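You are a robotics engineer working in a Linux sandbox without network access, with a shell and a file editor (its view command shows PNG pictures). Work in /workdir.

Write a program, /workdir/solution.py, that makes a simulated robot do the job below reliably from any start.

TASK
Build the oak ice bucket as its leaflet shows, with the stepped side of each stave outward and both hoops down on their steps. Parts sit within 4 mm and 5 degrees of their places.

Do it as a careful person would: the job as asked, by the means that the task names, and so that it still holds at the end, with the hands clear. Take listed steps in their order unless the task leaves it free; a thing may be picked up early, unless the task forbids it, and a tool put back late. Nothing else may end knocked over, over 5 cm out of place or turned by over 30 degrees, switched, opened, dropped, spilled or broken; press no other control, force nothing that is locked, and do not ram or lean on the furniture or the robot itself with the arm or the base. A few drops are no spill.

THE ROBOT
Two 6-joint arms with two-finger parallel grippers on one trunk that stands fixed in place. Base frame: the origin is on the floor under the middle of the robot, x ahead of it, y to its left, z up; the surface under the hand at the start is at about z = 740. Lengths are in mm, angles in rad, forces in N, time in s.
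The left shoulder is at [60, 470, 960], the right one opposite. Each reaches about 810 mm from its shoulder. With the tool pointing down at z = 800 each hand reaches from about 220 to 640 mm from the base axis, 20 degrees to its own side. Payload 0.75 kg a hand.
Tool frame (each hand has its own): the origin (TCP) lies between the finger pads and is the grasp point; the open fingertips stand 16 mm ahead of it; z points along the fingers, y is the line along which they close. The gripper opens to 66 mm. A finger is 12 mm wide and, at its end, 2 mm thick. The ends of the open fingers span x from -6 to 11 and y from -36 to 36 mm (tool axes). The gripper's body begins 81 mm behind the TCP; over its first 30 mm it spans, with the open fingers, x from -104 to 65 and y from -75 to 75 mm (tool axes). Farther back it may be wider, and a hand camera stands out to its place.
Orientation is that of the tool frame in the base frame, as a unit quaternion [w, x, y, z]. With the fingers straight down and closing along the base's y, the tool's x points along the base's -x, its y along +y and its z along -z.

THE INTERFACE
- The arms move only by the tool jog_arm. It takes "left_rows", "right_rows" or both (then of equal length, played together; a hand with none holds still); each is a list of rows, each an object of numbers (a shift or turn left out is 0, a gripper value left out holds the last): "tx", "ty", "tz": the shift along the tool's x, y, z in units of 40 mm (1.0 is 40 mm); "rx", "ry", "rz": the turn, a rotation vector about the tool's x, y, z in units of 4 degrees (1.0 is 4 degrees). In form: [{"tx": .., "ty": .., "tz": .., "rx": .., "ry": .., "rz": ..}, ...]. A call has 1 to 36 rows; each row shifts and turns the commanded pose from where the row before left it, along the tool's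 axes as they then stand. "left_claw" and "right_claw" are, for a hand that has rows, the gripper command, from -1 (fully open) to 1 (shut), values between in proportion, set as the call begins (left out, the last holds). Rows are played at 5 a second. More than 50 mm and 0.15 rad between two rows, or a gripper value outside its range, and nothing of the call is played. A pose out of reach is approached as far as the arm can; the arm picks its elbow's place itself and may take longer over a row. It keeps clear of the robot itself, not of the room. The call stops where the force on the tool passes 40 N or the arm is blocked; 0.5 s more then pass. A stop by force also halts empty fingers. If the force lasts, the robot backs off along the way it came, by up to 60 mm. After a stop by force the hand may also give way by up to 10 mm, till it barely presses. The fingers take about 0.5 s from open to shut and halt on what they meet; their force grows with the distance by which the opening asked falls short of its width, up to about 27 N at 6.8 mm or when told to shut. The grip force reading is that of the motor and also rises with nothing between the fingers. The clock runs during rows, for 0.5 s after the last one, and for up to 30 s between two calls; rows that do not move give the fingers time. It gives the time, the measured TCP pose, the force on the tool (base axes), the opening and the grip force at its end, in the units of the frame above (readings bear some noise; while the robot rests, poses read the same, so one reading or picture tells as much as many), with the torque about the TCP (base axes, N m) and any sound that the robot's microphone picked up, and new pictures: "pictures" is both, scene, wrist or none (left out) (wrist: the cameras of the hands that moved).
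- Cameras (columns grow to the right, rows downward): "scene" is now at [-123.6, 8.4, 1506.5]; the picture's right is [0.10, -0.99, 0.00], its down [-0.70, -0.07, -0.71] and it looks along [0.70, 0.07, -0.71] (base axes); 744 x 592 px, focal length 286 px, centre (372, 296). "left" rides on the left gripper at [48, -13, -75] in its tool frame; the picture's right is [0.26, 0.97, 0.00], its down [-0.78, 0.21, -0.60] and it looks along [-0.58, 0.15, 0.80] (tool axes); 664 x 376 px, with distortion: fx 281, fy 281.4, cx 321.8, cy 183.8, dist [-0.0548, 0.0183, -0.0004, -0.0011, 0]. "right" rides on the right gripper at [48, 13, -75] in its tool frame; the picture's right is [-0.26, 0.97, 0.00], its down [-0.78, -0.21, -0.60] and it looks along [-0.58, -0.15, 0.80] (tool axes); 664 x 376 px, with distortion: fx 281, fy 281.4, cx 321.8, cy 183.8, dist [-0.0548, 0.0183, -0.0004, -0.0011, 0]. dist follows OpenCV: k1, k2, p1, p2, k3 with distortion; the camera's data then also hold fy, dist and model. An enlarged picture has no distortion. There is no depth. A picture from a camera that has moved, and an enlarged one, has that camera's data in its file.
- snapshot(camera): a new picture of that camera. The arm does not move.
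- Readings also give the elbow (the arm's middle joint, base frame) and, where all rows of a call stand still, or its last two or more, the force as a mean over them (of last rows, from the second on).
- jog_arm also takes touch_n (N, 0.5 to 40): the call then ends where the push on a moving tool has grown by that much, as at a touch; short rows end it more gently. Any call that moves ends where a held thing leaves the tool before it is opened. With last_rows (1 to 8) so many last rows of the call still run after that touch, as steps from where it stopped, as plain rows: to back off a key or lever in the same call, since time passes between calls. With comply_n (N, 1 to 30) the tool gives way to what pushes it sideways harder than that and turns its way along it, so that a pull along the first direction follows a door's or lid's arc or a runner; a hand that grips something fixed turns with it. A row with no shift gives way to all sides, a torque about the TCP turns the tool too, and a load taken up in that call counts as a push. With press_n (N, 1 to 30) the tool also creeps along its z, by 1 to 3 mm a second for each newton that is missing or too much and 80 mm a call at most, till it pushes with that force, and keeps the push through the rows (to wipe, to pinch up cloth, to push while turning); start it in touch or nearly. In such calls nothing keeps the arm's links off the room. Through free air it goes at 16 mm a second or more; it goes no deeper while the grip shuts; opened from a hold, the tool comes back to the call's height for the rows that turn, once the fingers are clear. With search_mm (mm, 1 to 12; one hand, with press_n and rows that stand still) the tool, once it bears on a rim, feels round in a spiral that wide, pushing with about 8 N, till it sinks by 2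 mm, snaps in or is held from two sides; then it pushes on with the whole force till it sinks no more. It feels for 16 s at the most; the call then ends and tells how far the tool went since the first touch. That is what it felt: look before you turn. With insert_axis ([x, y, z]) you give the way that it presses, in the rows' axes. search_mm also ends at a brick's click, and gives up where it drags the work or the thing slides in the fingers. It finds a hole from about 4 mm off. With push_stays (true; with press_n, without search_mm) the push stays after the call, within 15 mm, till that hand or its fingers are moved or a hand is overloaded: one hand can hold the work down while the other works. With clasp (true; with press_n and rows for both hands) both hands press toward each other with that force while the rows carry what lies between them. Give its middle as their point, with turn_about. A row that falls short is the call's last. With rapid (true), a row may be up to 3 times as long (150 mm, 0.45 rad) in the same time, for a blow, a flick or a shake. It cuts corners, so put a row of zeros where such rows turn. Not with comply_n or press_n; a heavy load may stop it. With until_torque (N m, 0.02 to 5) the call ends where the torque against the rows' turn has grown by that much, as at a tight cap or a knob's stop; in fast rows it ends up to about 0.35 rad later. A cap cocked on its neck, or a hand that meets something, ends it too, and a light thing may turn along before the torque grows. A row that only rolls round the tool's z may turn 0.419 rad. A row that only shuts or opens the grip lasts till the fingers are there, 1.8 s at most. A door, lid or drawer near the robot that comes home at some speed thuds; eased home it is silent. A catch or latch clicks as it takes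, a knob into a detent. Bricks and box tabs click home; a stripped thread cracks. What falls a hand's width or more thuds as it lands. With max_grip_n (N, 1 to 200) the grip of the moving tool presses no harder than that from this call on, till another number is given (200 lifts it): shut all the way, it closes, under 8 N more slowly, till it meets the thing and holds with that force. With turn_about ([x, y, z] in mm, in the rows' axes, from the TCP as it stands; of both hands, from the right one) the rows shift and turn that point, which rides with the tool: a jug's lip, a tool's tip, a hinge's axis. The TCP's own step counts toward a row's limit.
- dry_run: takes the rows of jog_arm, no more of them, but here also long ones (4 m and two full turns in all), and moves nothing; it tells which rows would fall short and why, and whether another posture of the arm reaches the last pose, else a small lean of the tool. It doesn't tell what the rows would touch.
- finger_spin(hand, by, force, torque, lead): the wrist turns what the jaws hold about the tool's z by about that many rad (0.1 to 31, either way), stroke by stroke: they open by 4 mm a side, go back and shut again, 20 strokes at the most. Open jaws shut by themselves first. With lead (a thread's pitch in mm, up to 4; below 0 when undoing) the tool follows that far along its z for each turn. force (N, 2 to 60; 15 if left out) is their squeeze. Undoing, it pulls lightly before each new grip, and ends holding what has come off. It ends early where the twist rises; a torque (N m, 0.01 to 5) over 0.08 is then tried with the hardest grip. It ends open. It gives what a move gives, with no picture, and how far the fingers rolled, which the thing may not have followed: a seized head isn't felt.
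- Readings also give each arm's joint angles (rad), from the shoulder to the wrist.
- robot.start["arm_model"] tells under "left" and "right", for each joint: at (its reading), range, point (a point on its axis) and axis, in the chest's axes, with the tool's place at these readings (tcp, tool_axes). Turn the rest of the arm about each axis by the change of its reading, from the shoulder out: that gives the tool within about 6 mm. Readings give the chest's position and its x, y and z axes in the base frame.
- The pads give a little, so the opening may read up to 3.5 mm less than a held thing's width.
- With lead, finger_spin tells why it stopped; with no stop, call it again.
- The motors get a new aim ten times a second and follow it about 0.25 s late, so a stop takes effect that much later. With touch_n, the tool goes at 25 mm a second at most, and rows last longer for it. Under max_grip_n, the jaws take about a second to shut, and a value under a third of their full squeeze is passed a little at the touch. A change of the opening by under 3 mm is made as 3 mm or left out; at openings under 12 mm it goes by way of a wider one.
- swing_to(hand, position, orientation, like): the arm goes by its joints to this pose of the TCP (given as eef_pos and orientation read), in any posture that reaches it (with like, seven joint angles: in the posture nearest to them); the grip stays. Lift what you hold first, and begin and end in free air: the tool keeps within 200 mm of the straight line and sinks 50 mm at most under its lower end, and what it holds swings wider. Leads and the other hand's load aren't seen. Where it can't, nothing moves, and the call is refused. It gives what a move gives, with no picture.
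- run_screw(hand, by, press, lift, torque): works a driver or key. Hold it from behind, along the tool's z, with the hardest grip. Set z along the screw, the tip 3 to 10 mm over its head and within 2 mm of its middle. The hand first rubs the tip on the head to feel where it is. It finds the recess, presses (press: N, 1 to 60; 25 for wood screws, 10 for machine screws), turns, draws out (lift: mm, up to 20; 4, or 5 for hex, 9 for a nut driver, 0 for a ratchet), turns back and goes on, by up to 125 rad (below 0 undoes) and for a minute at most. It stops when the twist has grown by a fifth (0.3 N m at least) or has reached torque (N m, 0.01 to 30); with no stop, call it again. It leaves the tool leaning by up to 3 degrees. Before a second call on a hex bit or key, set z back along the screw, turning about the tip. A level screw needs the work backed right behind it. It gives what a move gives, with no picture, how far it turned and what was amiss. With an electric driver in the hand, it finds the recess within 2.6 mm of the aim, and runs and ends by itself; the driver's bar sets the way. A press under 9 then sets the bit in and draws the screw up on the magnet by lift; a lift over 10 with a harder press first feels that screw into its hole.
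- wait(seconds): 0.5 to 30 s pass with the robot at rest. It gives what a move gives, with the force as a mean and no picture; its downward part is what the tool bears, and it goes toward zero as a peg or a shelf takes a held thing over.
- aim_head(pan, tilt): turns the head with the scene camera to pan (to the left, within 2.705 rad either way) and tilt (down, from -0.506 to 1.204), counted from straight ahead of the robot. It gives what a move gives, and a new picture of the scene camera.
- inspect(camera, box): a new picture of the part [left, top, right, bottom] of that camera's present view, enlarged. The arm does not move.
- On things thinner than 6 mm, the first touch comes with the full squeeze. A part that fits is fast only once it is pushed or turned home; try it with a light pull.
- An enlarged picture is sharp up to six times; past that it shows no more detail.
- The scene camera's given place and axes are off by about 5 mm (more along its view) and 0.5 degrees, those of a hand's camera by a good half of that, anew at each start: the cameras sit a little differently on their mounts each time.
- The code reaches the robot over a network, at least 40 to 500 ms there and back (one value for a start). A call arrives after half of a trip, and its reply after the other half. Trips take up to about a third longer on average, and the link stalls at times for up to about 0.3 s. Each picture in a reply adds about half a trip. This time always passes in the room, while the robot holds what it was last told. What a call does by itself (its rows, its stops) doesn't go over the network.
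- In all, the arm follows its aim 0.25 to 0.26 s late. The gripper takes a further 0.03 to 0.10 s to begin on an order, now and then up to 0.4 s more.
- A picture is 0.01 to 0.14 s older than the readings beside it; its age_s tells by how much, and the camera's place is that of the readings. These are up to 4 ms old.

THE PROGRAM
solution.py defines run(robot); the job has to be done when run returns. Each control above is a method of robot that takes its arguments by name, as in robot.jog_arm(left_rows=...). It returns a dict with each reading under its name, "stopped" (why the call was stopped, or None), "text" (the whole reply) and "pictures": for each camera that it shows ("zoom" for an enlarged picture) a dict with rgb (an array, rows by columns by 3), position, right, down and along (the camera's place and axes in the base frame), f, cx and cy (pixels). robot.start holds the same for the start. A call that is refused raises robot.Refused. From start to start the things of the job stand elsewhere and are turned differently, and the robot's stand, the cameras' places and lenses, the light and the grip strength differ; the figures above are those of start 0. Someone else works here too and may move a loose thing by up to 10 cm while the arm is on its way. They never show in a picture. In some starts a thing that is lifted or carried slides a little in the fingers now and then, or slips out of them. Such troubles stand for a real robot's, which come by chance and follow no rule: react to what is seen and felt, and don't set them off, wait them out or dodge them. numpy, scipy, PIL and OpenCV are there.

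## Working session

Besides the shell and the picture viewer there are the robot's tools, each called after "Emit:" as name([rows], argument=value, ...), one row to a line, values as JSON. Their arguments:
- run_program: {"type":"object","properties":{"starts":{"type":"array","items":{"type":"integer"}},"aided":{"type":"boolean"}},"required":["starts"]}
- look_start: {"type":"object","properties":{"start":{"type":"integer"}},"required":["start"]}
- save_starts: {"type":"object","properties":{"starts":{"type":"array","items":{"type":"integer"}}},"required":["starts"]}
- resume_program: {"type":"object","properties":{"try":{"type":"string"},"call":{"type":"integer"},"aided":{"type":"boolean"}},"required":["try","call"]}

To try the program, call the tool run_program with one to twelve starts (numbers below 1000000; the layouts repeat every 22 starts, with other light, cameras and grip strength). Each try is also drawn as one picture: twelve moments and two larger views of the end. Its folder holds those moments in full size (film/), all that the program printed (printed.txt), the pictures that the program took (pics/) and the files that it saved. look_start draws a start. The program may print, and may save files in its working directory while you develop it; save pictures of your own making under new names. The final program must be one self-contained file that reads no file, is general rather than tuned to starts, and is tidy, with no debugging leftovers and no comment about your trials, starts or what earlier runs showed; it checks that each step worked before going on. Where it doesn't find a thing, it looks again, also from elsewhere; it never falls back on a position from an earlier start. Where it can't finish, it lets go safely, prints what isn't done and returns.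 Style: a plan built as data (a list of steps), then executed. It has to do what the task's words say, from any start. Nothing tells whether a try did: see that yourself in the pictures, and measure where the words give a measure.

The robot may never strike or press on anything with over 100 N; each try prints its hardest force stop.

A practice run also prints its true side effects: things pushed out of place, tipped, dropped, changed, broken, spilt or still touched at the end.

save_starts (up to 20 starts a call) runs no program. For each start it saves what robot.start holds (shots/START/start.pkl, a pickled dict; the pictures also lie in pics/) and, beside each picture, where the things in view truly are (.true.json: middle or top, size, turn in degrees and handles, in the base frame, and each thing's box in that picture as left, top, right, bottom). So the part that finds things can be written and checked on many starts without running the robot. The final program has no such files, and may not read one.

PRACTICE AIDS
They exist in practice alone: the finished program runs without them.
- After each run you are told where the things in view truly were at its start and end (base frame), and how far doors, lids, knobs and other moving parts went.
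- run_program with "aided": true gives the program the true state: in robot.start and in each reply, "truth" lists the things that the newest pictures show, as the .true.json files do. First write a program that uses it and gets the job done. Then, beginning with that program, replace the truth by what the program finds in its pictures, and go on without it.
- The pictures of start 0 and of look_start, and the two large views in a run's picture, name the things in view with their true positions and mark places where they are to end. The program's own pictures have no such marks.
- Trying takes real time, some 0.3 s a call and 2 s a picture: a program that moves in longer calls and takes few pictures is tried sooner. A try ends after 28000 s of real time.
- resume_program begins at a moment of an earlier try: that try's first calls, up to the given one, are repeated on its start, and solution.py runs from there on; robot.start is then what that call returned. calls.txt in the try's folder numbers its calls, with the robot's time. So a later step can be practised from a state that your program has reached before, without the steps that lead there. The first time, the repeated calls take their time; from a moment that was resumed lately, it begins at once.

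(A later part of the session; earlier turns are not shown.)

View /workdir/pics/all.png

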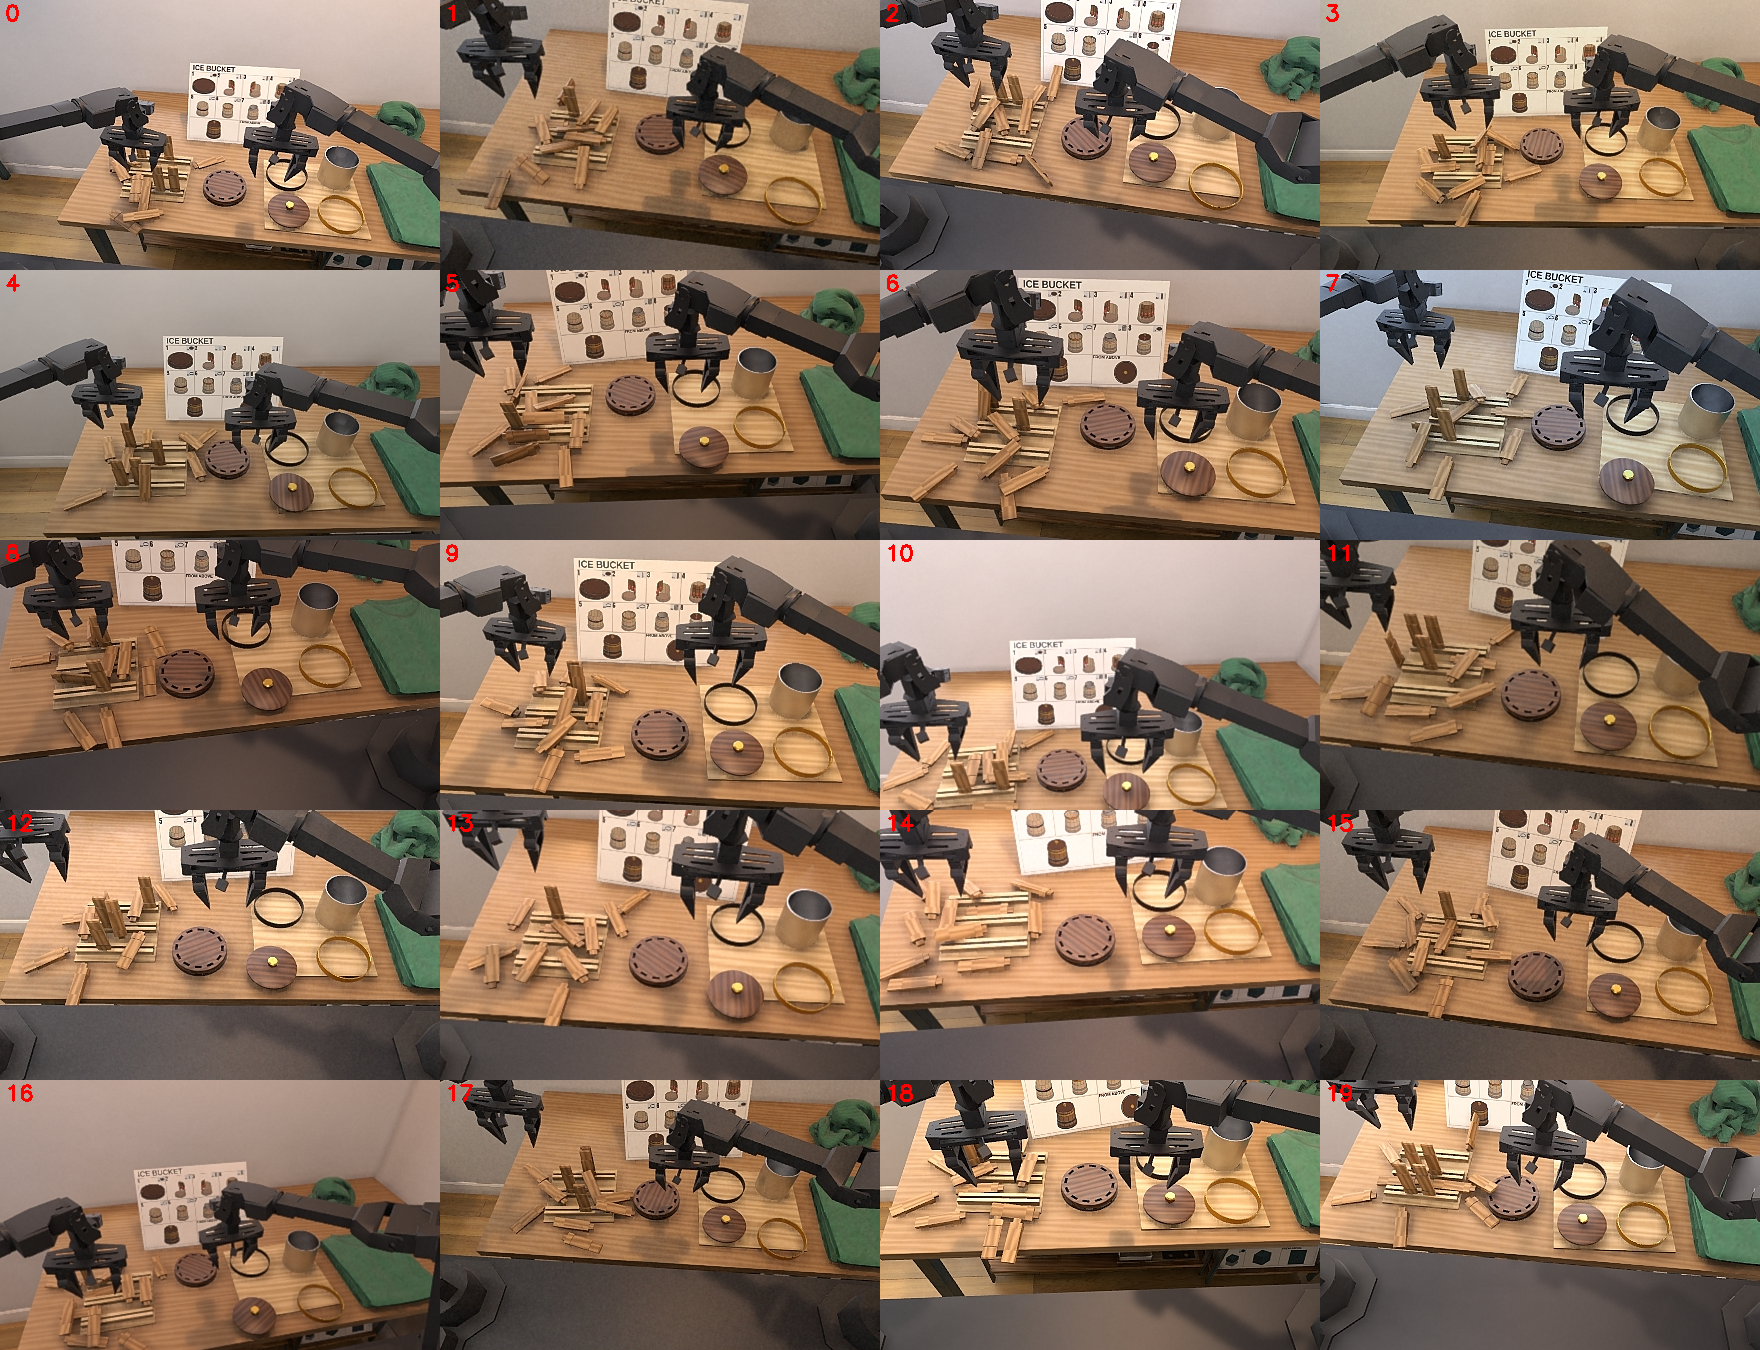

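```bash
cd /workdir; cat > solution.py <<'EOF'
import numpy as np, pickle
from scipy.spatial.transform import Rotation as Rot
def run(robot):
    s=robot.start
    r=robot.jog_arm(left_rows=[{"ty":0.9,"tx":0.3,"tz":-0.3}]*6, right_rows=[{"ty":-1.1,"tx":0.2,"tz":-0.2}]*6, pictures="both")
    print(r["text"])
    r=robot.inspect(camera="scene",box=[345,188,470,280]); print(r["text"])
    print({k:(v if k!='rgb' else v.shape) for k,v in r["pictures"]["zoom"].items()})
    r=robot.inspect(camera="scene",box=[262,255,412,375])
    r=robot.inspect(camera="scene",box=[405,265,545,375])
    r=robot.inspect(camera="scene",box=[355,290,415,345])
    print(r.get("truth"))
EOF
```

```text
(no output)
```

Emit:
run_program(starts=[0], aided=true)

```text
start 0: the program ran to its end; ended at 4 s after 5 calls; force stops 0; side effects: none; picture: runs/003_start0/film.png
truly, at the start (base frame, mm): bucket bottom middle [526.0, 29.0, 753.0], turned -96.0 degrees; oak stave middle [479.0, 325.0, 771.0], turned 98.0 degrees; oak stave middle [553.0, 405.0, 760.0], turned -53.0 degrees; oak stave middle [482.0, 243.0, 812.0], turned -90.0 degrees; oak stave middle [482.0, 192.0, 812.0], turned -90.0 degrees; oak stave middle [611.0, 456.0, 746.0], turned 112.0 degrees; oak stave middle [609.0, 392.0, 762.0], turned -36.0 degrees; oak stave middle [356.0, 330.0, 747.0], turned 152.0 degrees; oak stave middle [379.0, 274.0, 751.0], turned -160.0 degrees; oak stave middle [633.0, 348.0, 812.0], turned -90.0 degrees; oak stave middle [454.0, 288.0, 762.0], turned -86.0 degrees; oak stave middle [632.0, 244.0, 812.0], turned -90.0 degrees; oak stave middle [650.0, 97.0, 747.0], turned -149.0 degrees; black hoop middle [608.0, -189.0, 757.0], turned -91.0 degrees;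 brass hoop middle [452.0, -347.0, 757.0], turned -91.0 degrees; steel liner middle [614.0, -354.0, 802.0], turned -91.0 degrees
truly, at the end (base frame, mm): bucket bottom middle [526.0, 29.0, 753.0], turned -96.0 degrees; oak stave middle [479.0, 325.0, 771.0], turned 98.0 degrees; oak stave middle [553.0, 405.0, 760.0], turned -53.0 degrees; oak stave middle [482.0, 243.0, 812.0], turned -90.0 degrees; oak stave middle [482.0, 192.0, 812.0], turned -90.0 degrees; oak stave middle [611.0, 456.0, 746.0], turned 112.0 degrees; oak stave middle [609.0, 392.0, 762.0], turned -36.0 degrees; oak stave middle [356.0, 330.0, 747.0], turned 152.0 degrees; oak stave middle [379.0, 274.0, 751.0], turned -160.0 degrees; oak stave middle [633.0, 348.0, 812.0], turned -90.0 degrees; oak stave middle [454.0, 288.0, 762.0], turned -86.0 degrees; oak stave middle [632.0, 244.0, 812.0], turned -90.0 degrees; oak stave middle [650.0, 97.0, 747.0], turned -149.0 degrees; black hoop middle [608.0, -189.0, 757.0], turned -91.0 degrees; brass hoop middle [452.0, -347.0, 757.0], turned -91.0 degrees; steel liner middle [614.0, -354.0, 802.0], turned -91.0 degrees
123.6,    8.4, 1506.5]), 'right': array([ 0.0999, -0.995 ,  0.    ]), 'down': array([-0.7034, -0.0706, -0.7073]), 'along': array([ 0.7037,  0.0706, -0.707 ]), 'f': 1702.5, 'cx': 160.7, 'cy': 665.0, 'age_s': 0.03, 'rgb': (592, 744, 3)}
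[{'name': 'bucket bottom', 'centre': [526.0, 29.0, 753.0], 'size': [152.0, 152.0, 26.0], 'yaw': -96.0, 'tilt': 0, 'foot_top_z': [740.0, 766.0]}, {'name': 'oak stave', 'centre': [479.0, 325.0, 771.0], 'size': [36.0, 15.0, 124.0], 'yaw': 98.0, 'tilt': 90, 'foot_top_z': [764.0, 779.0]}, {'name': 'oak stave', 'centre': [553.0, 405.0, 760.0], 'size': [36.0, 15.0, 124.0], 'yaw': -53.0, 'tilt': 85, 'foot_top_z': [747.0, 773.0]}, {'name': 'oak stave', 'centre': [482.0, 243.0, 812.0], 'size': [36.0, 15.0, 124.0], 'yaw': -90.0, 'tilt': 0, 'foot_top_z': [750.0, 874.0]}, {'name': 'oak stave', 'centre': [482.0, 192.0, 812.0], 'size': [36.0, 15.0, 124.0], 'yaw': -90.0, 'tilt': 0, 'foot_top_z': [750.0, 874.0]}, {'name': 'oak stave', 'centre': [611.0, 456.0, 746.0], 'size': [36.0, 15.0, 124.0], 'yaw': 112.0, 'tilt': 93, 'foot_top_z': [734.0, 758.0]}, {'name': 'oak stave', 'centre': [609.0, 392.0, 762.0], 'size': [36.0, 15.0, 124.0], 'yaw': -36.0, 'tilt': 96, 'foot_top_z': [738.0, 785.0]}, {'name': 'oak stave', 'centre': [356.0, 330.0, 747.0], 'size': [36.0, 15.0, 124.0], 'yaw': 152.0, 'tilt': 90, 'foot_top_z': [740.0, 755.0]}, {'name': 'oak stave', 'centre': [379.0, 274.0, 751.0], 'size': [36.0, 15.0, 124.0], 'yaw': -160.0, 'tilt': 86, 'foot_top_z': [739.0, 763.0]}, {'name': 'oak stave', 'centre': [633.0, 348.0, 812.0], 'size': [36.0, 15.0, 124.0], 'yaw': -90.0, 'tilt': 0, 'foot_top_z': [750.0, 874.0]}, {'name': 'oak stave', 'centre': [454.0, 288.0, 762.0], 'size': [36.0, 15.0, 124.0], 'yaw': -86.0, 'tilt': 111, 'foot_top_z': [732.0, 793.0]}, {'name': 'oak stave', 'centre': [632.0, 244.0, 812.0], 'size': [36.0, 15.0, 124.0], 'yaw': -90.0, 'tilt': 0, 'foot_top_z': [750.0, 874.0]}, {'name': 'oak stave', 'centre': [650.0, 97.0, 747.0], 'size': [36.0, 15.0, 124.0], 'yaw': -149.0, 'tilt': 90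, 'foot_top_z': [740.0, 755.0]}, {'name': 'black hoop', 'centre': [608.0, -189.0, 757.0], 'size': [145.0, 145.0, 18.0], 'yaw': -91.0, 'tilt': 0, 'foot_top_z': [748.0, 766.0]}, {'name': 'brass hoop', 'centre': [452.0, -347.0, 757.0], 'size': [139.0, 139.0, 18.0], 'yaw': -91.0, 'tilt': 0, 'foot_top_z': [748.0, 766.0]}, {'name': 'steel liner', 'centre': [614.0, -354.0, 802.0], 'size': [110.0, 110.0, 108.0], 'yaw': -91.0, 'tilt': 0, 'foot_top_z': [748.0, 856.0]}]
```

```bash
cd /workdir; ls runs/003_start0 runs/003_start0/pics; cat runs/003_start0/calls.txt; head -c 2500 runs/003_start0/printed.txt
```

```text
runs/003_start0:
calls.txt
film
film.png
pics
printed.txt
solution.py

runs/003_start0/pics:
000_left.json
000_left.png
000_right.json
000_right.png
000_scene.json
000_scene.png
001_left.json
001_left.png
001_right.json
001_right.png
001_scene.json
001_scene.png
002_zoom.json
002_zoom.png
003_zoom.json
003_zoom.png
004_zoom.json
004_zoom.png
005_zoom.json
005_zoom.png
1 1.9 s jog_arm
2 2.5 s inspect
3 2.8 s inspect
4 3.1 s inspect
5 3.5 s inspect
t: 1.9
left_eef_pos: [309.4, 465.8, 1057.5]
left_orientation: [-0.004, 0.001, 1.0, 0.001]
left_force: [6.2, 0.4, 2.0]
left_torque: [0.02, -0.26, 0.01]
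left_grip_width: 66.1
left_grasp_force: 0.0
left_joint angles: [0.017, -0.356, 0.0, 1.943, 0.0, 1.564, 0.016]
left_elbow: [11.0, 471.0, 1262.1]
right_eef_pos: [296.7, -344.3, 1087.9]
right_orientation: [-0.002, -0.002, 1.0, -0.002]
right_force: [4.8, 2.5, 3.0]
right_torque: [0.05, -0.23, -0.07]
right_grip_width: 66.1
right_grasp_force: 0.1
right_joint angles: [0.49, -0.295, 0.0, 1.787, -0.002, 1.655, 0.485]
right_elbow: [32.9, -484.0, 1264.1]
left joints allow a turn about the tool's z of: [2.967, -2.967]
right joints allow a turn about the tool's z of: [2.443, -3.491]
chest position: [-0.0, -0.2, 960.1]
chest axes: [[1.0, 0.0, 0.0], [0.0, 1.0, 0.0], [0.0, 0.0, 1.0]]
head pan, tilt: [0.099, 0.785]
5.95 times; it has an f, cx and cy of its own
{'position': array([-123.6,    8.4, 1506.5]), 'right': array([ 0.0999, -0.995 ,  0.    ]), 'down': array([-0.7034, -0.0706, -0.7073]), 'along': array([ 0.7037,  0.0706, -0.707 ]), 'f': 1702.5, 'cx': 160.7, 'cy': 665.0, 'age_s': 0.03, 'rgb': (592, 744, 3)}
[{'name': 'bucket bottom', 'centre': [526.0, 29.0, 753.0], 'size': [152.0, 152.0, 26.0], 'yaw': -96.0, 'tilt': 0, 'foot_top_z': [740.0, 766.0]}, {'name': 'oak stave', 'centre': [479.0, 325.0, 771.0], 'size': [36.0, 15.0, 124.0], 'yaw': 98.0, 'tilt': 90, 'foot_top_z': [764.0, 779.0]}, {'name': 'oak stave', 'centre': [553.0, 405.0, 760.0], 'size': [36.0, 15.0, 124.0], 'yaw': -53.0, 'tilt': 85, 'foot_top_z': [747.0, 773.0]}, {'name': 'oak stave', 'centre': [482.0, 243.0, 812.0], 'size': [36.0, 15.0, 124.0], 'yaw': -90.0, 'tilt': 0, 'foot_top_z': [750.0, 874.0]}, {'name': 'oak stave', 'centre': [482.0, 192.0, 812.0], 'size': [36.0, 15.0, 124.0], 'yaw': -90.0, 'tilt': 0, 'foot_top_z': [750.0, 874.0]}, {'name': 'oak stave', 'centre': [611.0, 456.0, 746.0], 'size': [36.0, 15.0, 124.0], 'yaw':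 112.0, 'tilt': 93, 'foot_top_z': [734.0, 758.0]}, {'name': 'oak stave', 'centre': [609.0, 392.0, 762.0], 'size': [36.0, 15.0, 124.0], 'yaw': -36.0, 'tilt': 96, 'foot_top_z': [738.0, 785.0]}, {'name': 'oak stave', 'centre': [356.0, 330.0, 747.0], 'size': [36.0, 15.0, 124.0], 'yaw': 152.0, 'tilt': 90, 'foot_top_z': [740.0, 755.0]}, {'name': 'oak stave', 'centre': [379.0, 274.0, 751.0], 'size': [36.0, 15.0, 124.0], 'yaw': -160.0, 'tilt': 86, 'foot_top_z': [739.0, 763.0]}, {'name': 'oak stave', 'centre': [633.0, 348.0, 812.0], 'size': [36.0,
```

View /workdir/runs/003_start0/pics/002_zoom.png

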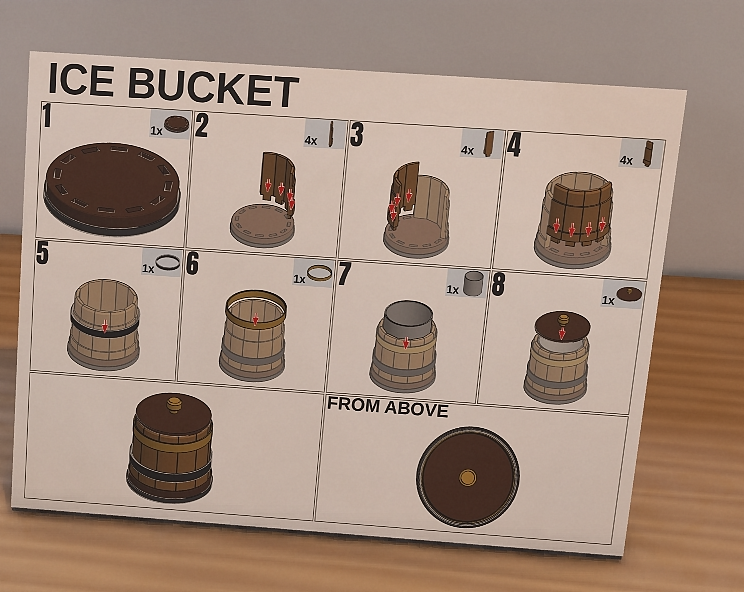

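View /workdir/runs/003_start0/pics/003_zoom.png

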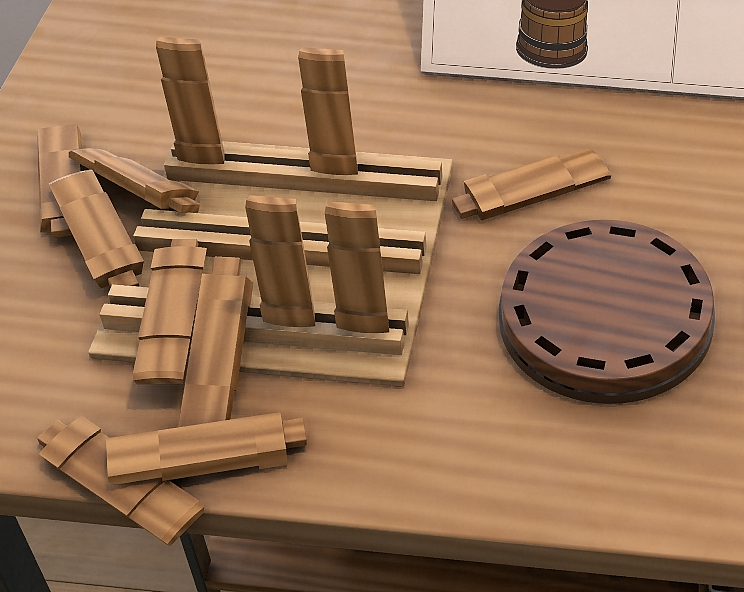

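View /workdir/runs/003_start0/pics/004_zoom.png

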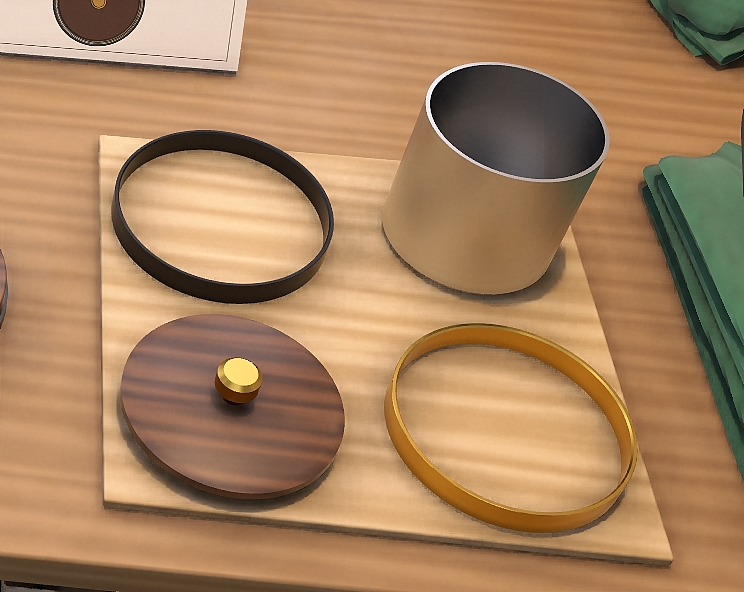

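View /workdir/runs/003_start0/pics/005_zoom.png

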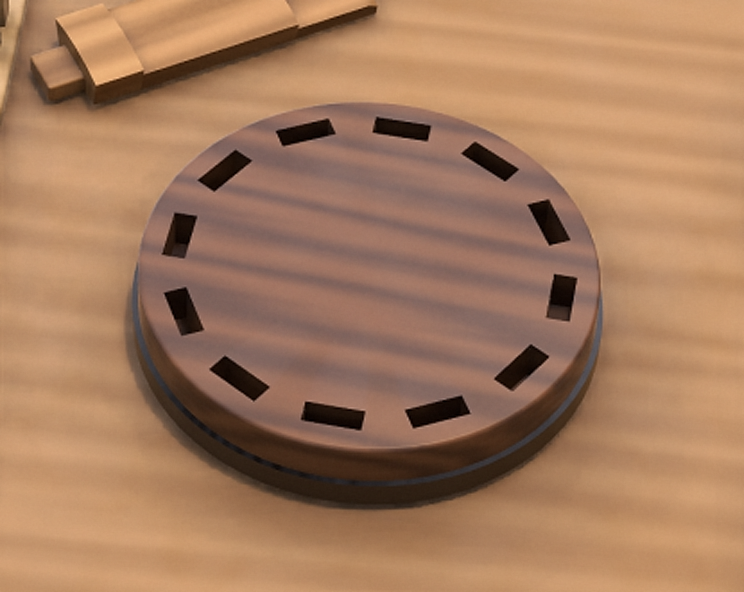

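View /workdir/runs/003_start0/film.png

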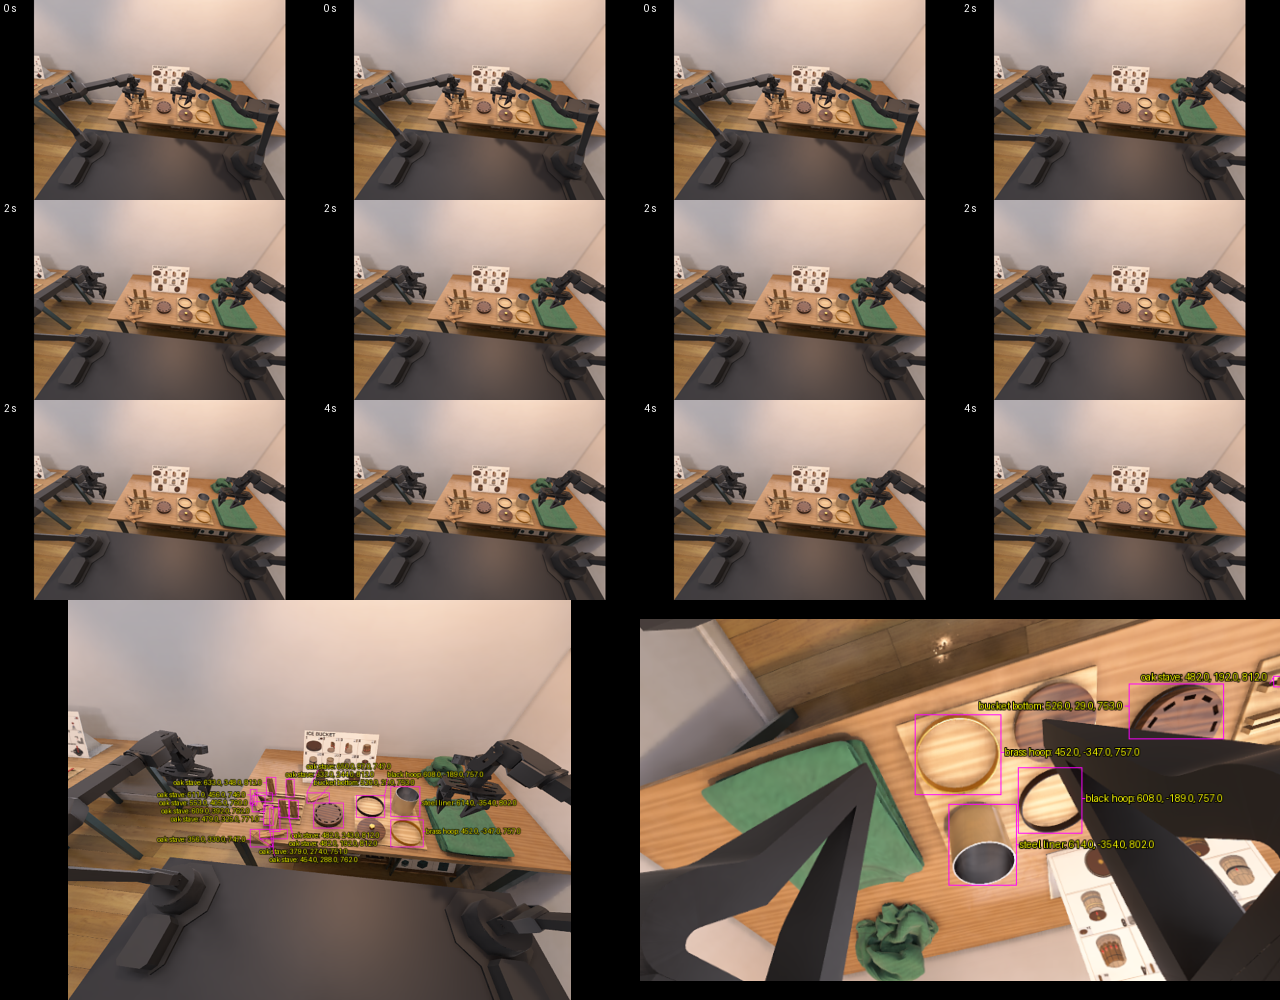

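```bash
cd /workdir; which gcc cc g++ clang tcc; pip list 2>/dev/null | head -40; lscpu | grep -E "Model name|Flags" | cut -c1-600; python3 --version
python3 -c "
import json,numpy as np
for s in range(20):
    for t in json.load(open(f'shots/{s}/pics/000_scene.true.json'))['things']:
        if t['name']=='bucket bottom':
            x,y,_=t['centre']; print(s,x,y,'L %.0f R %.0f'%(np.hypot(x-60,y-470),np.hypot(x-60,y+470)),end=' | ')
"
```

```text
Python 3.13.15
0 526.0 29.0 L 642 R 683 | 1 555.0 77.0 L 632 R 738 | 2 439.0 112.0 L 521 R 695 | 3 520.0 -19.0 L 671 R 644 | 4 483.0 -72.0 L 688 R 581 | 5 564.0 45.0 L 659 R 721 | 6 552.0 23.0 L 665 R 697 | 7 520.0 15.0 L 647 R 668 | 8 414.0 -19.0 L 604 R 573 | 9 408.0 8.0 L 578 R 591 | 10 551.0 31.0 L 659 R 701 | 11 414.0 78.0 L 528 R 652 | 12 383.0 40.0 L 538 R 604 | 13 416.0 30.0 L 566 R 614 | 14 436.0 -28.0 L 624 R 580 | 15 381.0 74.0 L 510 R 632 | 16 590.0 -92.0 L 772 R 651 | 17 463.0 27.0 L 599 R 640 | 18 524.0 -18.0 L 673 R 648 | 19 417.0 113.0 L 505 R 684 | which: no gcc in (/usr/local/sbin:/usr/local/bin:/usr/sbin:/usr/bin:/sbin:/bin)
which: no cc in (/usr/local/sbin:/usr/local/bin:/usr/sbin:/usr/bin:/sbin:/bin)
which: no g++ in (/usr/local/sbin:/usr/local/bin:/usr/sbin:/usr/bin:/sbin:/bin)
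which: no clang in (/usr/local/sbin:/usr/local/bin:/usr/sbin:/usr/bin:/sbin:/bin)
which: no tcc in (/usr/local/sbin:/usr/local/bin:/usr/sbin:/usr/bin:/sbin:/bin)
bash: lscpu: command not found
```

```bash
cd /workdir; mkdir -p dev; cat > solution.py <<'EOF'
import numpy as np, pickle, os, time
from scipy.spatial.transform import Rotation as Rot
np.set_printoptions(precision=2,suppress=True,linewidth=200)
def pose(r,h):
    q=r[h+"_orientation"]; T=np.eye(4); T[:3,:3]=Rot.from_quat([q[1],q[2],q[3],q[0]]).as_matrix(); T[:3,3]=r[h+"_eef_pos"]; return T
def rows(A,B,step=35,rstep=0.12,n=None):
    rv=Rot.from_matrix(A[:3,:3].T@B[:3,:3]).as_rotvec(); d=B[:3,3]-A[:3,3]
    n=n or max(1,int(np.ceil(max(np.linalg.norm(d)/step,np.linalg.norm(rv)/rstep))))
    out=[];R=A[:3,:3]
    for i in range(n):
        t=R.T@d/n/40; w=rv/n/np.radians(4)
        out.append(dict(tx=t[0],ty=t[1],tz=t[2],rx=w[0],ry=w[1],rz=w[2])); R=R@Rot.from_rotvec(rv/n).as_matrix()
    return out
def run(robot):
    print(os.getcwd(), os.listdir('.'), os.path.exists('/workdir/dev'), os.cpu_count())
    r=robot.start
    def show(tag,r): print(tag, r['t'], r['left_eef_pos'], r['left_orientation'], r['left_joint angles'], r['left_force'])
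    show('start',r)
    t0=time.time()
    for i in range(3):
        r=robot.jog_arm(left_rows=[{}]); show('zero',r)
    for ax in ('tx','ty','tz'):
        for sg in (1,-1):
            for i in range(7):
                r=robot.jog_arm(left_rows=[{ax:sg/40}]); show(ax+str(sg),r)
    print('real',time.time()-t0); t0=time.time()
    r=robot.jog_arm(left_rows=[{}]*36); show('zero36',r)
    print('real',time.time()-t0); t0=time.time()
    r=robot.snapshot(camera='left')
    print('real',time.time()-t0); t0=time.time()
    print(robot.dry_run(left_rows=[{'tx':-10}]))
    def look(cam_pos,target,roll_up,zoom):
        nonlocal r
        # place the hand camera at cam_pos, target seen 14 degrees above the picture's centre
        a=np.array([-0.58,0.15,0.80]);a/=np.linalg.norm(a); dn=np.array([-0.78,0.21,-0.60]); dn-=a*(a@dn); dn/=np.linalg.norm(dn); rt=np.cross(dn,a)
        C=np.c_[rt,dn,a]@Rot.from_rotvec([np.radians(14),0,0]).as_matrix()
        z=np.array(target,float)-cam_pos; z/=np.linalg.norm(z); y=np.array(roll_up,float); y-=z*(y@z); y/=np.linalg.norm(y)
        R=np.c_[np.cross(y,z),y,z]@C.T
        B=np.eye(4);B[:3,:3]=R;B[:3,3]=cam_pos-R@np.array([48,-13,-75.])
        r=robot.jog_arm(left_rows=rows(pose(r,'left'),B),pictures='wrist'); print('want',B[:3,3]); show('look',r); print(r['stopped'])
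        robot.inspect(camera='left',box=zoom)
    r=robot.jog_arm(left_rows=[{}])
    look(np.array([330,300,1000.]),[370,300,750],[1,0,0],[182,20,462,180])
    look(np.array([290,215,960.]),[482,215,815],[1,0,0],[172,20,472,210])
    look(np.array([400,320,1040.]),[470,310,765],[1,0,0],[182,20,462,180])
    look(np.array([560,150,1020.]),[650,97,747],[1,-1,0],[222,50,422,170])
    look(np.array([470,80,1020.]),[526,29,766],[1,-1,0],[172,20,472,210])
    r=robot.aim_head(pan=0.3,tilt=0.9); print(r['pictures']['scene']['position'])
    r=robot.aim_head(pan=-0.6,tilt=0.5); print(r['pictures']['scene']['position'])
    r=robot.aim_head(pan=0.9,tilt=1.2); print(r['pictures']['scene']['position'])
EOF
```

```text
(no output)
```

Emit:
run_program(starts=[0])

```text
start 0: the program ran to its end; ended at 68 s after 62 calls; force stops 0; side effects: none; picture: runs/004_start0/film.png
truly, at the start (base frame, mm): bucket bottom middle [526.0, 29.0, 753.0], turned -96.0 degrees; oak stave middle [479.0, 325.0, 771.0], turned 98.0 degrees; oak stave middle [553.0, 405.0, 760.0], turned -53.0 degrees; oak stave middle [482.0, 243.0, 812.0], turned -90.0 degrees; oak stave middle [482.0, 192.0, 812.0], turned -90.0 degrees; oak stave middle [611.0, 456.0, 746.0], turned 112.0 degrees; oak stave middle [609.0, 392.0, 762.0], turned -36.0 degrees; oak stave middle [356.0, 330.0, 747.0], turned 152.0 degrees; oak stave middle [379.0, 274.0, 751.0], turned -160.0 degrees; oak stave middle [633.0, 348.0, 812.0], turned -90.0 degrees; oak stave middle [454.0, 288.0, 762.0], turned -86.0 degrees; oak stave middle [632.0, 244.0, 812.0], turned -90.0 degrees; oak stave middle [650.0, 97.0, 747.0], turned -149.0 degrees; black hoop middle [608.0, -189.0, 757.0], turned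 -91.0 degrees; brass hoop middle [452.0, -347.0, 757.0], turned -91.0 degrees; steel liner middle [614.0, -354.0, 802.0], turned -91.0 degrees
truly, at the end (base frame, mm): bucket bottom middle [526.0, 29.0, 753.0], turned -96.0 degrees; oak stave middle [479.0, 325.0, 771.0], turned 98.0 degrees; oak stave middle [553.0, 405.0, 760.0], turned -53.0 degrees; oak stave middle [482.0, 243.0, 812.0], turned -90.0 degrees; oak stave middle [482.0, 192.0, 812.0], turned -90.0 degrees; oak stave middle [611.0, 456.0, 746.0], turned 112.0 degrees; oak stave middle [609.0, 392.0, 762.0], turned -36.0 degrees; oak stave middle [356.0, 330.0, 747.0], turned 152.0 degrees; oak stave middle [379.0, 274.0, 751.0], turned -160.0 degrees; oak stave middle [633.0, 348.0, 812.0], turned -90.0 degrees; oak stave middle [454.0, 288.0, 762.0], turned -86.0 degrees; oak stave middle [632.0, 244.0, 812.0], turned -90.0 degrees; oak stave middle [650.0, 97.0, 747.0], turned -149.0 degrees; black hoop middle [608.0, -189.0, 757.0], turned -91.0 degrees; brass hoop middle [452.0, -347.0, 757.0], turned -91.0 degrees; steel liner middle [614.0, -354.0, 802.0], turned -91.0 degrees
, 1.0, 0.003] [0.599, 0.119, 0.0, 1.679, -0.002, 1.351, 0.597] [0.3, -0.4, 2.7]
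tz1 35.3 [378.9, 252.7, 982.8] [-0.002, 0.001, 1.0, 0.002] [0.599, 0.119, 0.0, 1.681, -0.002, 1.347, 0.597] [2.3, -0.7, 3.1]
tz-1 36.2 [378.6, 252.8, 982.3] [-0.002, 0.001, 1.0, 0.002] [0.599, 0.119, 0.0, 1.682, -0.002, 1.346, 0.597] [-0.7, 1.4, 1.2]
tz-1 37.1 [378.6, 252.7, 982.3] [-0.002, 0.001, 1.0, 0.002] [0.599, 0.119, 0.0, 1.682, -0.002, 1.346, 0.597] [-1.1, 1.2, 1.4]
tz-1 38.1 [378.6, 252.7, 982.3] [-0.002, 0.001, 1.0, 0.002] [0.599, 0.119, 0.0, 1.682, -0.002, 1.346, 0.597] [-2.4, 1.6, 0.2]
tz-1 39.0 [377.8, 253.5, 982.3] [-0.003, 0.001, 1.0, 0.004] [0.599, 0.119, 0.0, 1.682, -0.002, 1.351, 0.597] [-1.9, 0.9, -0.7]
tz-1 39.9 [377.3, 253.7, 982.5] [-0.005, 0.001, 1.0, 0.005] [0.599, 0.119, 0.0, 1.682, -0.002, 1.354, 0.597] [-3.3, 2.9, -2.3]
tz-1 40.9 [377.3, 253.8, 982.5] [-0.005, 0.001, 1.0, 0.005] [0.599, 0.119, 0.0, 1.682, -0.002, 1.354, 0.597] [-4.2, 3.2, -2.9]
tz-1 41.8 [376.8, 253.7, 983.6] [-0.006, 0.001, 1.0, 0.005] [0.599, 0.119, 0.0, 1.679, -0.002, 1.361, 0.597] [-5.3, 3.2, -3.0]
real 28.31219482421875
zero36 49.7 [376.8, 253.7, 983.6] [-0.006, 0.001, 1.0, 0.005] [0.599, 0.119, 0.0, 1.677, -0.002, 1.361, 0.597] [-4.2, 3.5, -1.8]
real 4.5802693367004395
real 0.7180445194244385
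{'stopped': None, 'text': 'left hand would fall short: row 1 (row 1: the arm is stretched; short by 203.0 mm and 0.0 rad; no clear posture reaches the last pose from here)', 'left hand would fall short': 'row 1 (row 1: the arm is stretched; short by 203.0 mm and 0.0 rad; no clear posture reaches the last pose from here)', 'pictures': {}}
want [360.5  300.61 915.34]
look 52.6 [363.1, 295.7, 920.7] [-0.113, 0.13, 0.985, -0.014] [0.466, 0.199, 0.0, 1.808, 0.103, 1.339, 0.168] [2.2, -1.3, 2.7]
None
want [370.64 215.61 920.07]
look 55.2 [369.1, 218.9, 915.9] [0.25, 0.122, 0.96, 0.038] [0.874, 0.066, 0.0, 2.087, -0.597, 0.745, 1.016] [3.1, -4.7, 0.2]
None
want [438.02 317.64 958.47]
look 57.6 [436.7, 317.8, 958.5] [-0.066, 0.133, 0.989, -0.026] [0.346, 0.278, 0.0, 1.55, 0.08, 1.435, 0.059] [-8.2, 3.3, -3.4]
None
want [598.37 122.9  943.24]
look 60.3 [545.6, 186.1, 952.1] [-0.027, 0.38, 0.924, 0.024] [0.543, 1.023, 0.0, 0.257, -0.042, 1.922, -0.251] [-0.2, 1.0, 2.1]
None
want [500.41  52.03 940.06]
look 61.6 [539.1, 178.0, 941.0] [-0.038, 0.391, 0.919, 0.028] [0.562, 1.04, 0.0, 0.262, -0.045, 1.925, -0.257] [3.6, -2.6, 0.8]
None
[-132.7   23.  1497.3]
[-129.4  -53.2 1532.1]
[-171.5   44.8 1476.8]
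```

```bash
cd /workdir; head -42 runs/004_start0/printed.txt | cut -c1-170; ls runs/004_start0/pics | grep png | tr '\n' ' '; cd runs/004_start0/pics; python3 -c "
import cv2,numpy as np,glob
z=sorted(glob.glob('*_zoom.png'));print(z)
ims=[cv2.imread(f) for f in z]; print([i.shape for i in ims])
w=[cv2.imread(f) for f in sorted(glob.glob('*_left.png'))[2:]]
cv2.imwrite('/workdir/pics/a.png',np.vstack([np.hstack([a,b]) for a,b in zip(w[:3],ims[:3])]))
"
```

```text
/workdir/runs/004_start0 ['.link', 'solution.py', 'printed.txt', 'pics'] True 2
start 0.0 [377.7, 251.9, 984.7] [-0.006, 0.002, 1.0, 0.004] [0.602, 0.124, 0.0, 1.67, 0.0, 1.365, 0.599] [-0.3, -0.3, -0.4]
zero 0.8 [378.0, 252.3, 984.7] [-0.006, 0.001, 1.0, 0.005] [0.602, 0.122, 0.0, 1.67, -0.002, 1.365, 0.599] [2.7, -1.0, 1.3]
zero 1.8 [378.0, 252.3, 984.7] [-0.006, 0.001, 1.0, 0.005] [0.602, 0.122, 0.0, 1.67, -0.002, 1.365, 0.599] [2.6, -1.7, 1.0]
zero 2.7 [378.0, 252.3, 984.7] [-0.006, 0.001, 1.0, 0.005] [0.602, 0.122, 0.0, 1.67, -0.002, 1.365, 0.599] [2.2, -0.9, 1.2]
tx1 3.6 [378.0, 252.3, 984.7] [-0.006, 0.001, 1.0, 0.005] [0.602, 0.122, 0.0, 1.67, -0.002, 1.365, 0.599] [2.1, -0.2, 1.8]
tx1 4.6 [376.7, 252.2, 983.8] [-0.007, 0.001, 1.0, 0.006] [0.604, 0.122, 0.0, 1.672, -0.002, 1.365, 0.602] [5.9, -2.9, 2.9]
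tx1 5.5 [376.7, 252.2, 983.8] [-0.007, 0.001, 1.0, 0.006] [0.604, 0.122, 0.0, 1.672, -0.002, 1.365, 0.602] [4.6, -3.1, 1.7]
tx1 6.4 [375.7, 251.9, 983.0] [-0.009, 0.0, 1.0, 0.007] [0.606, 0.122, 0.0, 1.676, -0.002, 1.365, 0.604] [6.6, -4.0, 1.9]
tx1 7.3 [374.8, 252.5, 981.7] [-0.01, 0.0, 1.0, 0.008] [0.606, 0.122, 0.0, 1.681, -0.002, 1.365, 0.604] [8.1, -5.2, 1.6]
tx1 8.3 [373.3, 253.0, 981.3] [-0.011, 0.0, 1.0, 0.008] [0.607, 0.119, 0.0, 1.688, -0.002, 1.361, 0.606] [9.0, -6.0, 0.4]
tx1 9.2 [373.0, 252.5, 981.5] [-0.01, 0.0, 1.0, 0.008] [0.609, 0.119, 0.0, 1.688, -0.002, 1.361, 0.607] [7.9, -6.4, 1.8]
tx-1 10.1 [373.0, 252.5, 981.5] [-0.01, 0.0, 1.0, 0.008] [0.609, 0.119, 0.0, 1.688, -0.002, 1.361, 0.607] [7.4, -5.8, 0.9]
tx-1 11.1 [373.1, 252.4, 981.2] [-0.01, 0.0, 1.0, 0.008] [0.609, 0.119, 0.0, 1.688, -0.002, 1.361, 0.607] [5.5, -4.6, 1.7]
tx-1 12.0 [373.1, 252.4, 981.2] [-0.01, 0.0, 1.0, 0.008] [0.609, 0.119, 0.0, 1.688, -0.002, 1.361, 0.607] [3.5, -2.1, -1.9]
tx-1 12.9 [373.3, 252.6, 981.2] [-0.01, 0.001, 1.0, 0.008] [0.607, 0.119, 0.0, 1.688, -0.002, 1.361, 0.606] [-0.6, -0.3, -2.7]
tx-1 13.8 [374.0, 252.5, 981.8] [-0.009, 0.001, 1.0, 0.007] [0.607, 0.119, 0.0, 1.686, -0.002, 1.361, 0.606] [-3.4, 2.1, -2.4]
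tx-1 14.8 [374.5, 252.7, 982.1] [-0.009, 0.001, 1.0, 0.007] [0.606, 0.119, 0.0, 1.684, -0.002, 1.361, 0.604] [-3.2, 2.2, -3.3]
tx-1 15.7 [374.8, 252.5, 982.7] [-0.008, 0.001, 1.0, 0.006] [0.606, 0.119, 0.0, 1.682, -0.002, 1.361, 0.604] [-5.3, 2.9, -4.1]
ty1 16.6 [375.6, 253.4, 982.8] [-0.008, 0.001, 1.0, 0.006] [0.602, 0.119, 0.0, 1.682, -0.002, 1.361, 0.6] [-4.5, 2.6, -4.6]
ty1 17.6 [376.2, 254.0, 983.0] [-0.008, 0.001, 1.0, 0.006] [0.6, 0.119, 0.0, 1.681, -0.002, 1.361, 0.599] [-4.8, 3.0, -3.7]
ty1 18.5 [376.3, 254.2, 983.0] [-0.008, 0.001, 1.0, 0.006] [0.6, 0.119, 0.0, 1.681, -0.002, 1.361, 0.597] [-2.5, 0.9, -2.3]
ty1 19.4 [377.3, 255.6, 983.0] [-0.008, 0.001, 1.0, 0.006] [0.595, 0.119, 0.0, 1.681, -0.002, 1.361, 0.592] [2.2, -2.0, 0.3]
ty1 20.3 [377.4, 255.8, 983.0] [-0.008, 0.001, 1.0, 0.006] [0.595, 0.119, 0.0, 1.681, -0.002, 1.361, 0.592] [1.9, -1.9, -0.6]
ty1 21.3 [378.2, 256.5, 982.9] [-0.008, 0.001, 1.0, 0.006] [0.592, 0.119, 0.0, 1.681, -0.002, 1.361, 0.588] [6.7, -4.8, 1.6]
ty1 22.2 [378.1, 257.0, 982.5] [-0.008, 0.001, 1.0, 0.007] [0.592, 0.119, 0.0, 1.682, -0.002, 1.361, 0.588] [6.7, -4.4, 1.1]
ty-1 23.1 [378.0, 257.4, 982.7] [-0.008, 0.001, 1.0, 0.007] [0.59, 0.119, 0.0, 1.682, -0.002, 1.361, 0.586] [5.0, -4.3, -0.6]
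ty-1 24.1 [378.0, 257.4, 982.7] [-0.008, 0.001, 1.0, 0.007] [0.59, 0.119, 0.0, 1.682, -0.002, 1.361, 0.586] [3.0, -2.4, -1.5]
ty-1 25.0 [377.9, 257.4, 982.7] [-0.008, 0.001, 1.0, 0.007] [0.59, 0.119, 0.0, 1.682, -0.002, 1.361, 0.586] [0.7, -0.3, -0.8]
ty-1 25.9 [377.5, 256.6, 982.4] [-0.008, 0.001, 1.0, 0.007] [0.593, 0.119, 0.0, 1.682, -0.002, 1.361, 0.59] [0.9, 0.6, -1.8]
ty-1 26.9 [376.8, 255.4, 982.6] [-0.008, 0.001, 1.0, 0.007] [0.595, 0.119, 0.0, 1.682, -0.002, 1.361, 0.593] [-3.6, 2.4, -3.4]
ty-1 27.8 [376.9, 254.9, 983.1] [-0.008, 0.001, 1.0, 0.006] [0.597, 0.119, 0.0, 1.681, -0.002, 1.361, 0.593] [-3.8, 2.8, -3.2]
ty-1 28.8 [377.0, 254.6, 983.3] [-0.007, 0.001, 1.0, 0.006] [0.597, 0.119, 0.0, 1.681, -0.002, 1.361, 0.595] [-4.0, 3.1, -3.6]
tz1 29.7 [377.0, 254.1, 983.6] [-0.007, 0.001, 1.0, 0.006] [0.599, 0.119, 0.0, 1.679, -0.002, 1.361, 0.597] [-2.9, 2.3, -2.3]
tz1 30.6 [377.0, 254.1, 983.6] [-0.007, 0.001, 1.0, 0.006] [0.599, 0.119, 0.0, 1.679, -0.002, 1.361, 0.597] [-1.8, 1.8, -0.9]
tz1 31.6 [377.2, 254.2, 983.6] [-0.006, 0.001, 1.0, 0.005] [0.599, 0.119, 0.0, 1.679, -0.002, 1.36, 0.597] [-1.4, 1.3, 0.7]
tz1 32.5 [377.7, 253.8, 983.6] [-0.004, 0.001, 1.0, 0.004] [0.599, 0.119, 0.0, 1.679, -0.002, 1.356, 0.597] [-1.8, 1.5, 2.0]
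tz1 33.4 [378.3, 253.2, 983.6] [-0.003, 0.001, 1.0, 0.003] [0.599, 0.119, 0.0, 1.679, -0.002, 1.353, 0.597] [0.0, 0.6, 2.9]
tz1 34.4 [378.8, 252.9, 983.6] [-0.002, 0.001, 1.0, 0.003] [0.599, 0.119, 0.0, 1.679, -0.002, 1.351, 0.597] [0.3, -0.4, 2.7]
tz1 35.3 [378.9, 252.7, 982.8] [-0.002, 0.001, 1.0, 0.002] [0.599, 0.119, 0.0, 1.681, -0.002, 1.347, 0.597] [2.3, -0.7, 3.1]
tz-1 36.2 [378.6, 252.8, 982.3] [-0.002, 0.001, 1.0, 0.002] [0.599, 0.119, 0.0, 1.682, -0.002, 1.346, 0.597] [-0.7, 1.4, 1.2]
tz-1 37.1 [378.6, 252.7, 982.3] [-0.002, 0.001, 1.0, 0.002] [0.599, 0.119, 0.0, 1.682, -0.002, 1.346, 0.597] [-1.1, 1.2, 1.4]
000_left.png 000_right.png 000_scene.png 055_left.png 058_left.png 059_zoom.png 060_left.png 062_zoom.png 063_left.png 064_zoom.png 065_left.png 067_zoom.png 068_left.png 069_zoom.png 070_scene.png 071_scene.png 072_scene.png ['059_zoom.png', '062_zoom.png', '064_zoom.png', '067_zoom.png', '069_zoom.png']
[(377, 664, 3), (377, 664, 3), (377, 664, 3), (377, 664, 3), (377, 664, 3)]Traceback (most recent call last):
  File "<string>", line 6, in <module>
    cv2.imwrite('/workdir/pics/a.png',np.vstack([np.hstack([a,b]) for a,b in zip(w[:3],ims[:3])]))
                                                 ~~~~~~~~~^^^^^^^
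    return _nx.concatenate(arrs, 1, dtype=dtype, casting=casting)
           ~~~~~~~~~~~~~~~^^^^^^^^^^^^^^^^^^^^^^^^^^^^^^^^^^^^^^^
ValueError: all the input array dimensions except for the concatenation axis must match exactly, but along dimension 0, the array at index 0 has size 376 and the array at index 1 has size 377
```

View /workdir/pics/a.png

```text
The path /workdir/pics/a.png does not exist. Please provide a valid path.
```

```bash
cd /workdir/runs/004_start0/pics; python3 -c "
import cv2,numpy as np,glob
z=sorted(glob.glob('*_zoom.png'))
ims=[cv2.imread(f)[:376] for f in z]
w=[cv2.imread(f) for f in sorted(glob.glob('*_left.png'))[2:]]
cv2.imwrite('/workdir/pics/a.png',np.vstack([np.hstack([a,b]) for a,b in zip(w[:3],ims[:3])]))
"
```

```text
(no output)
```

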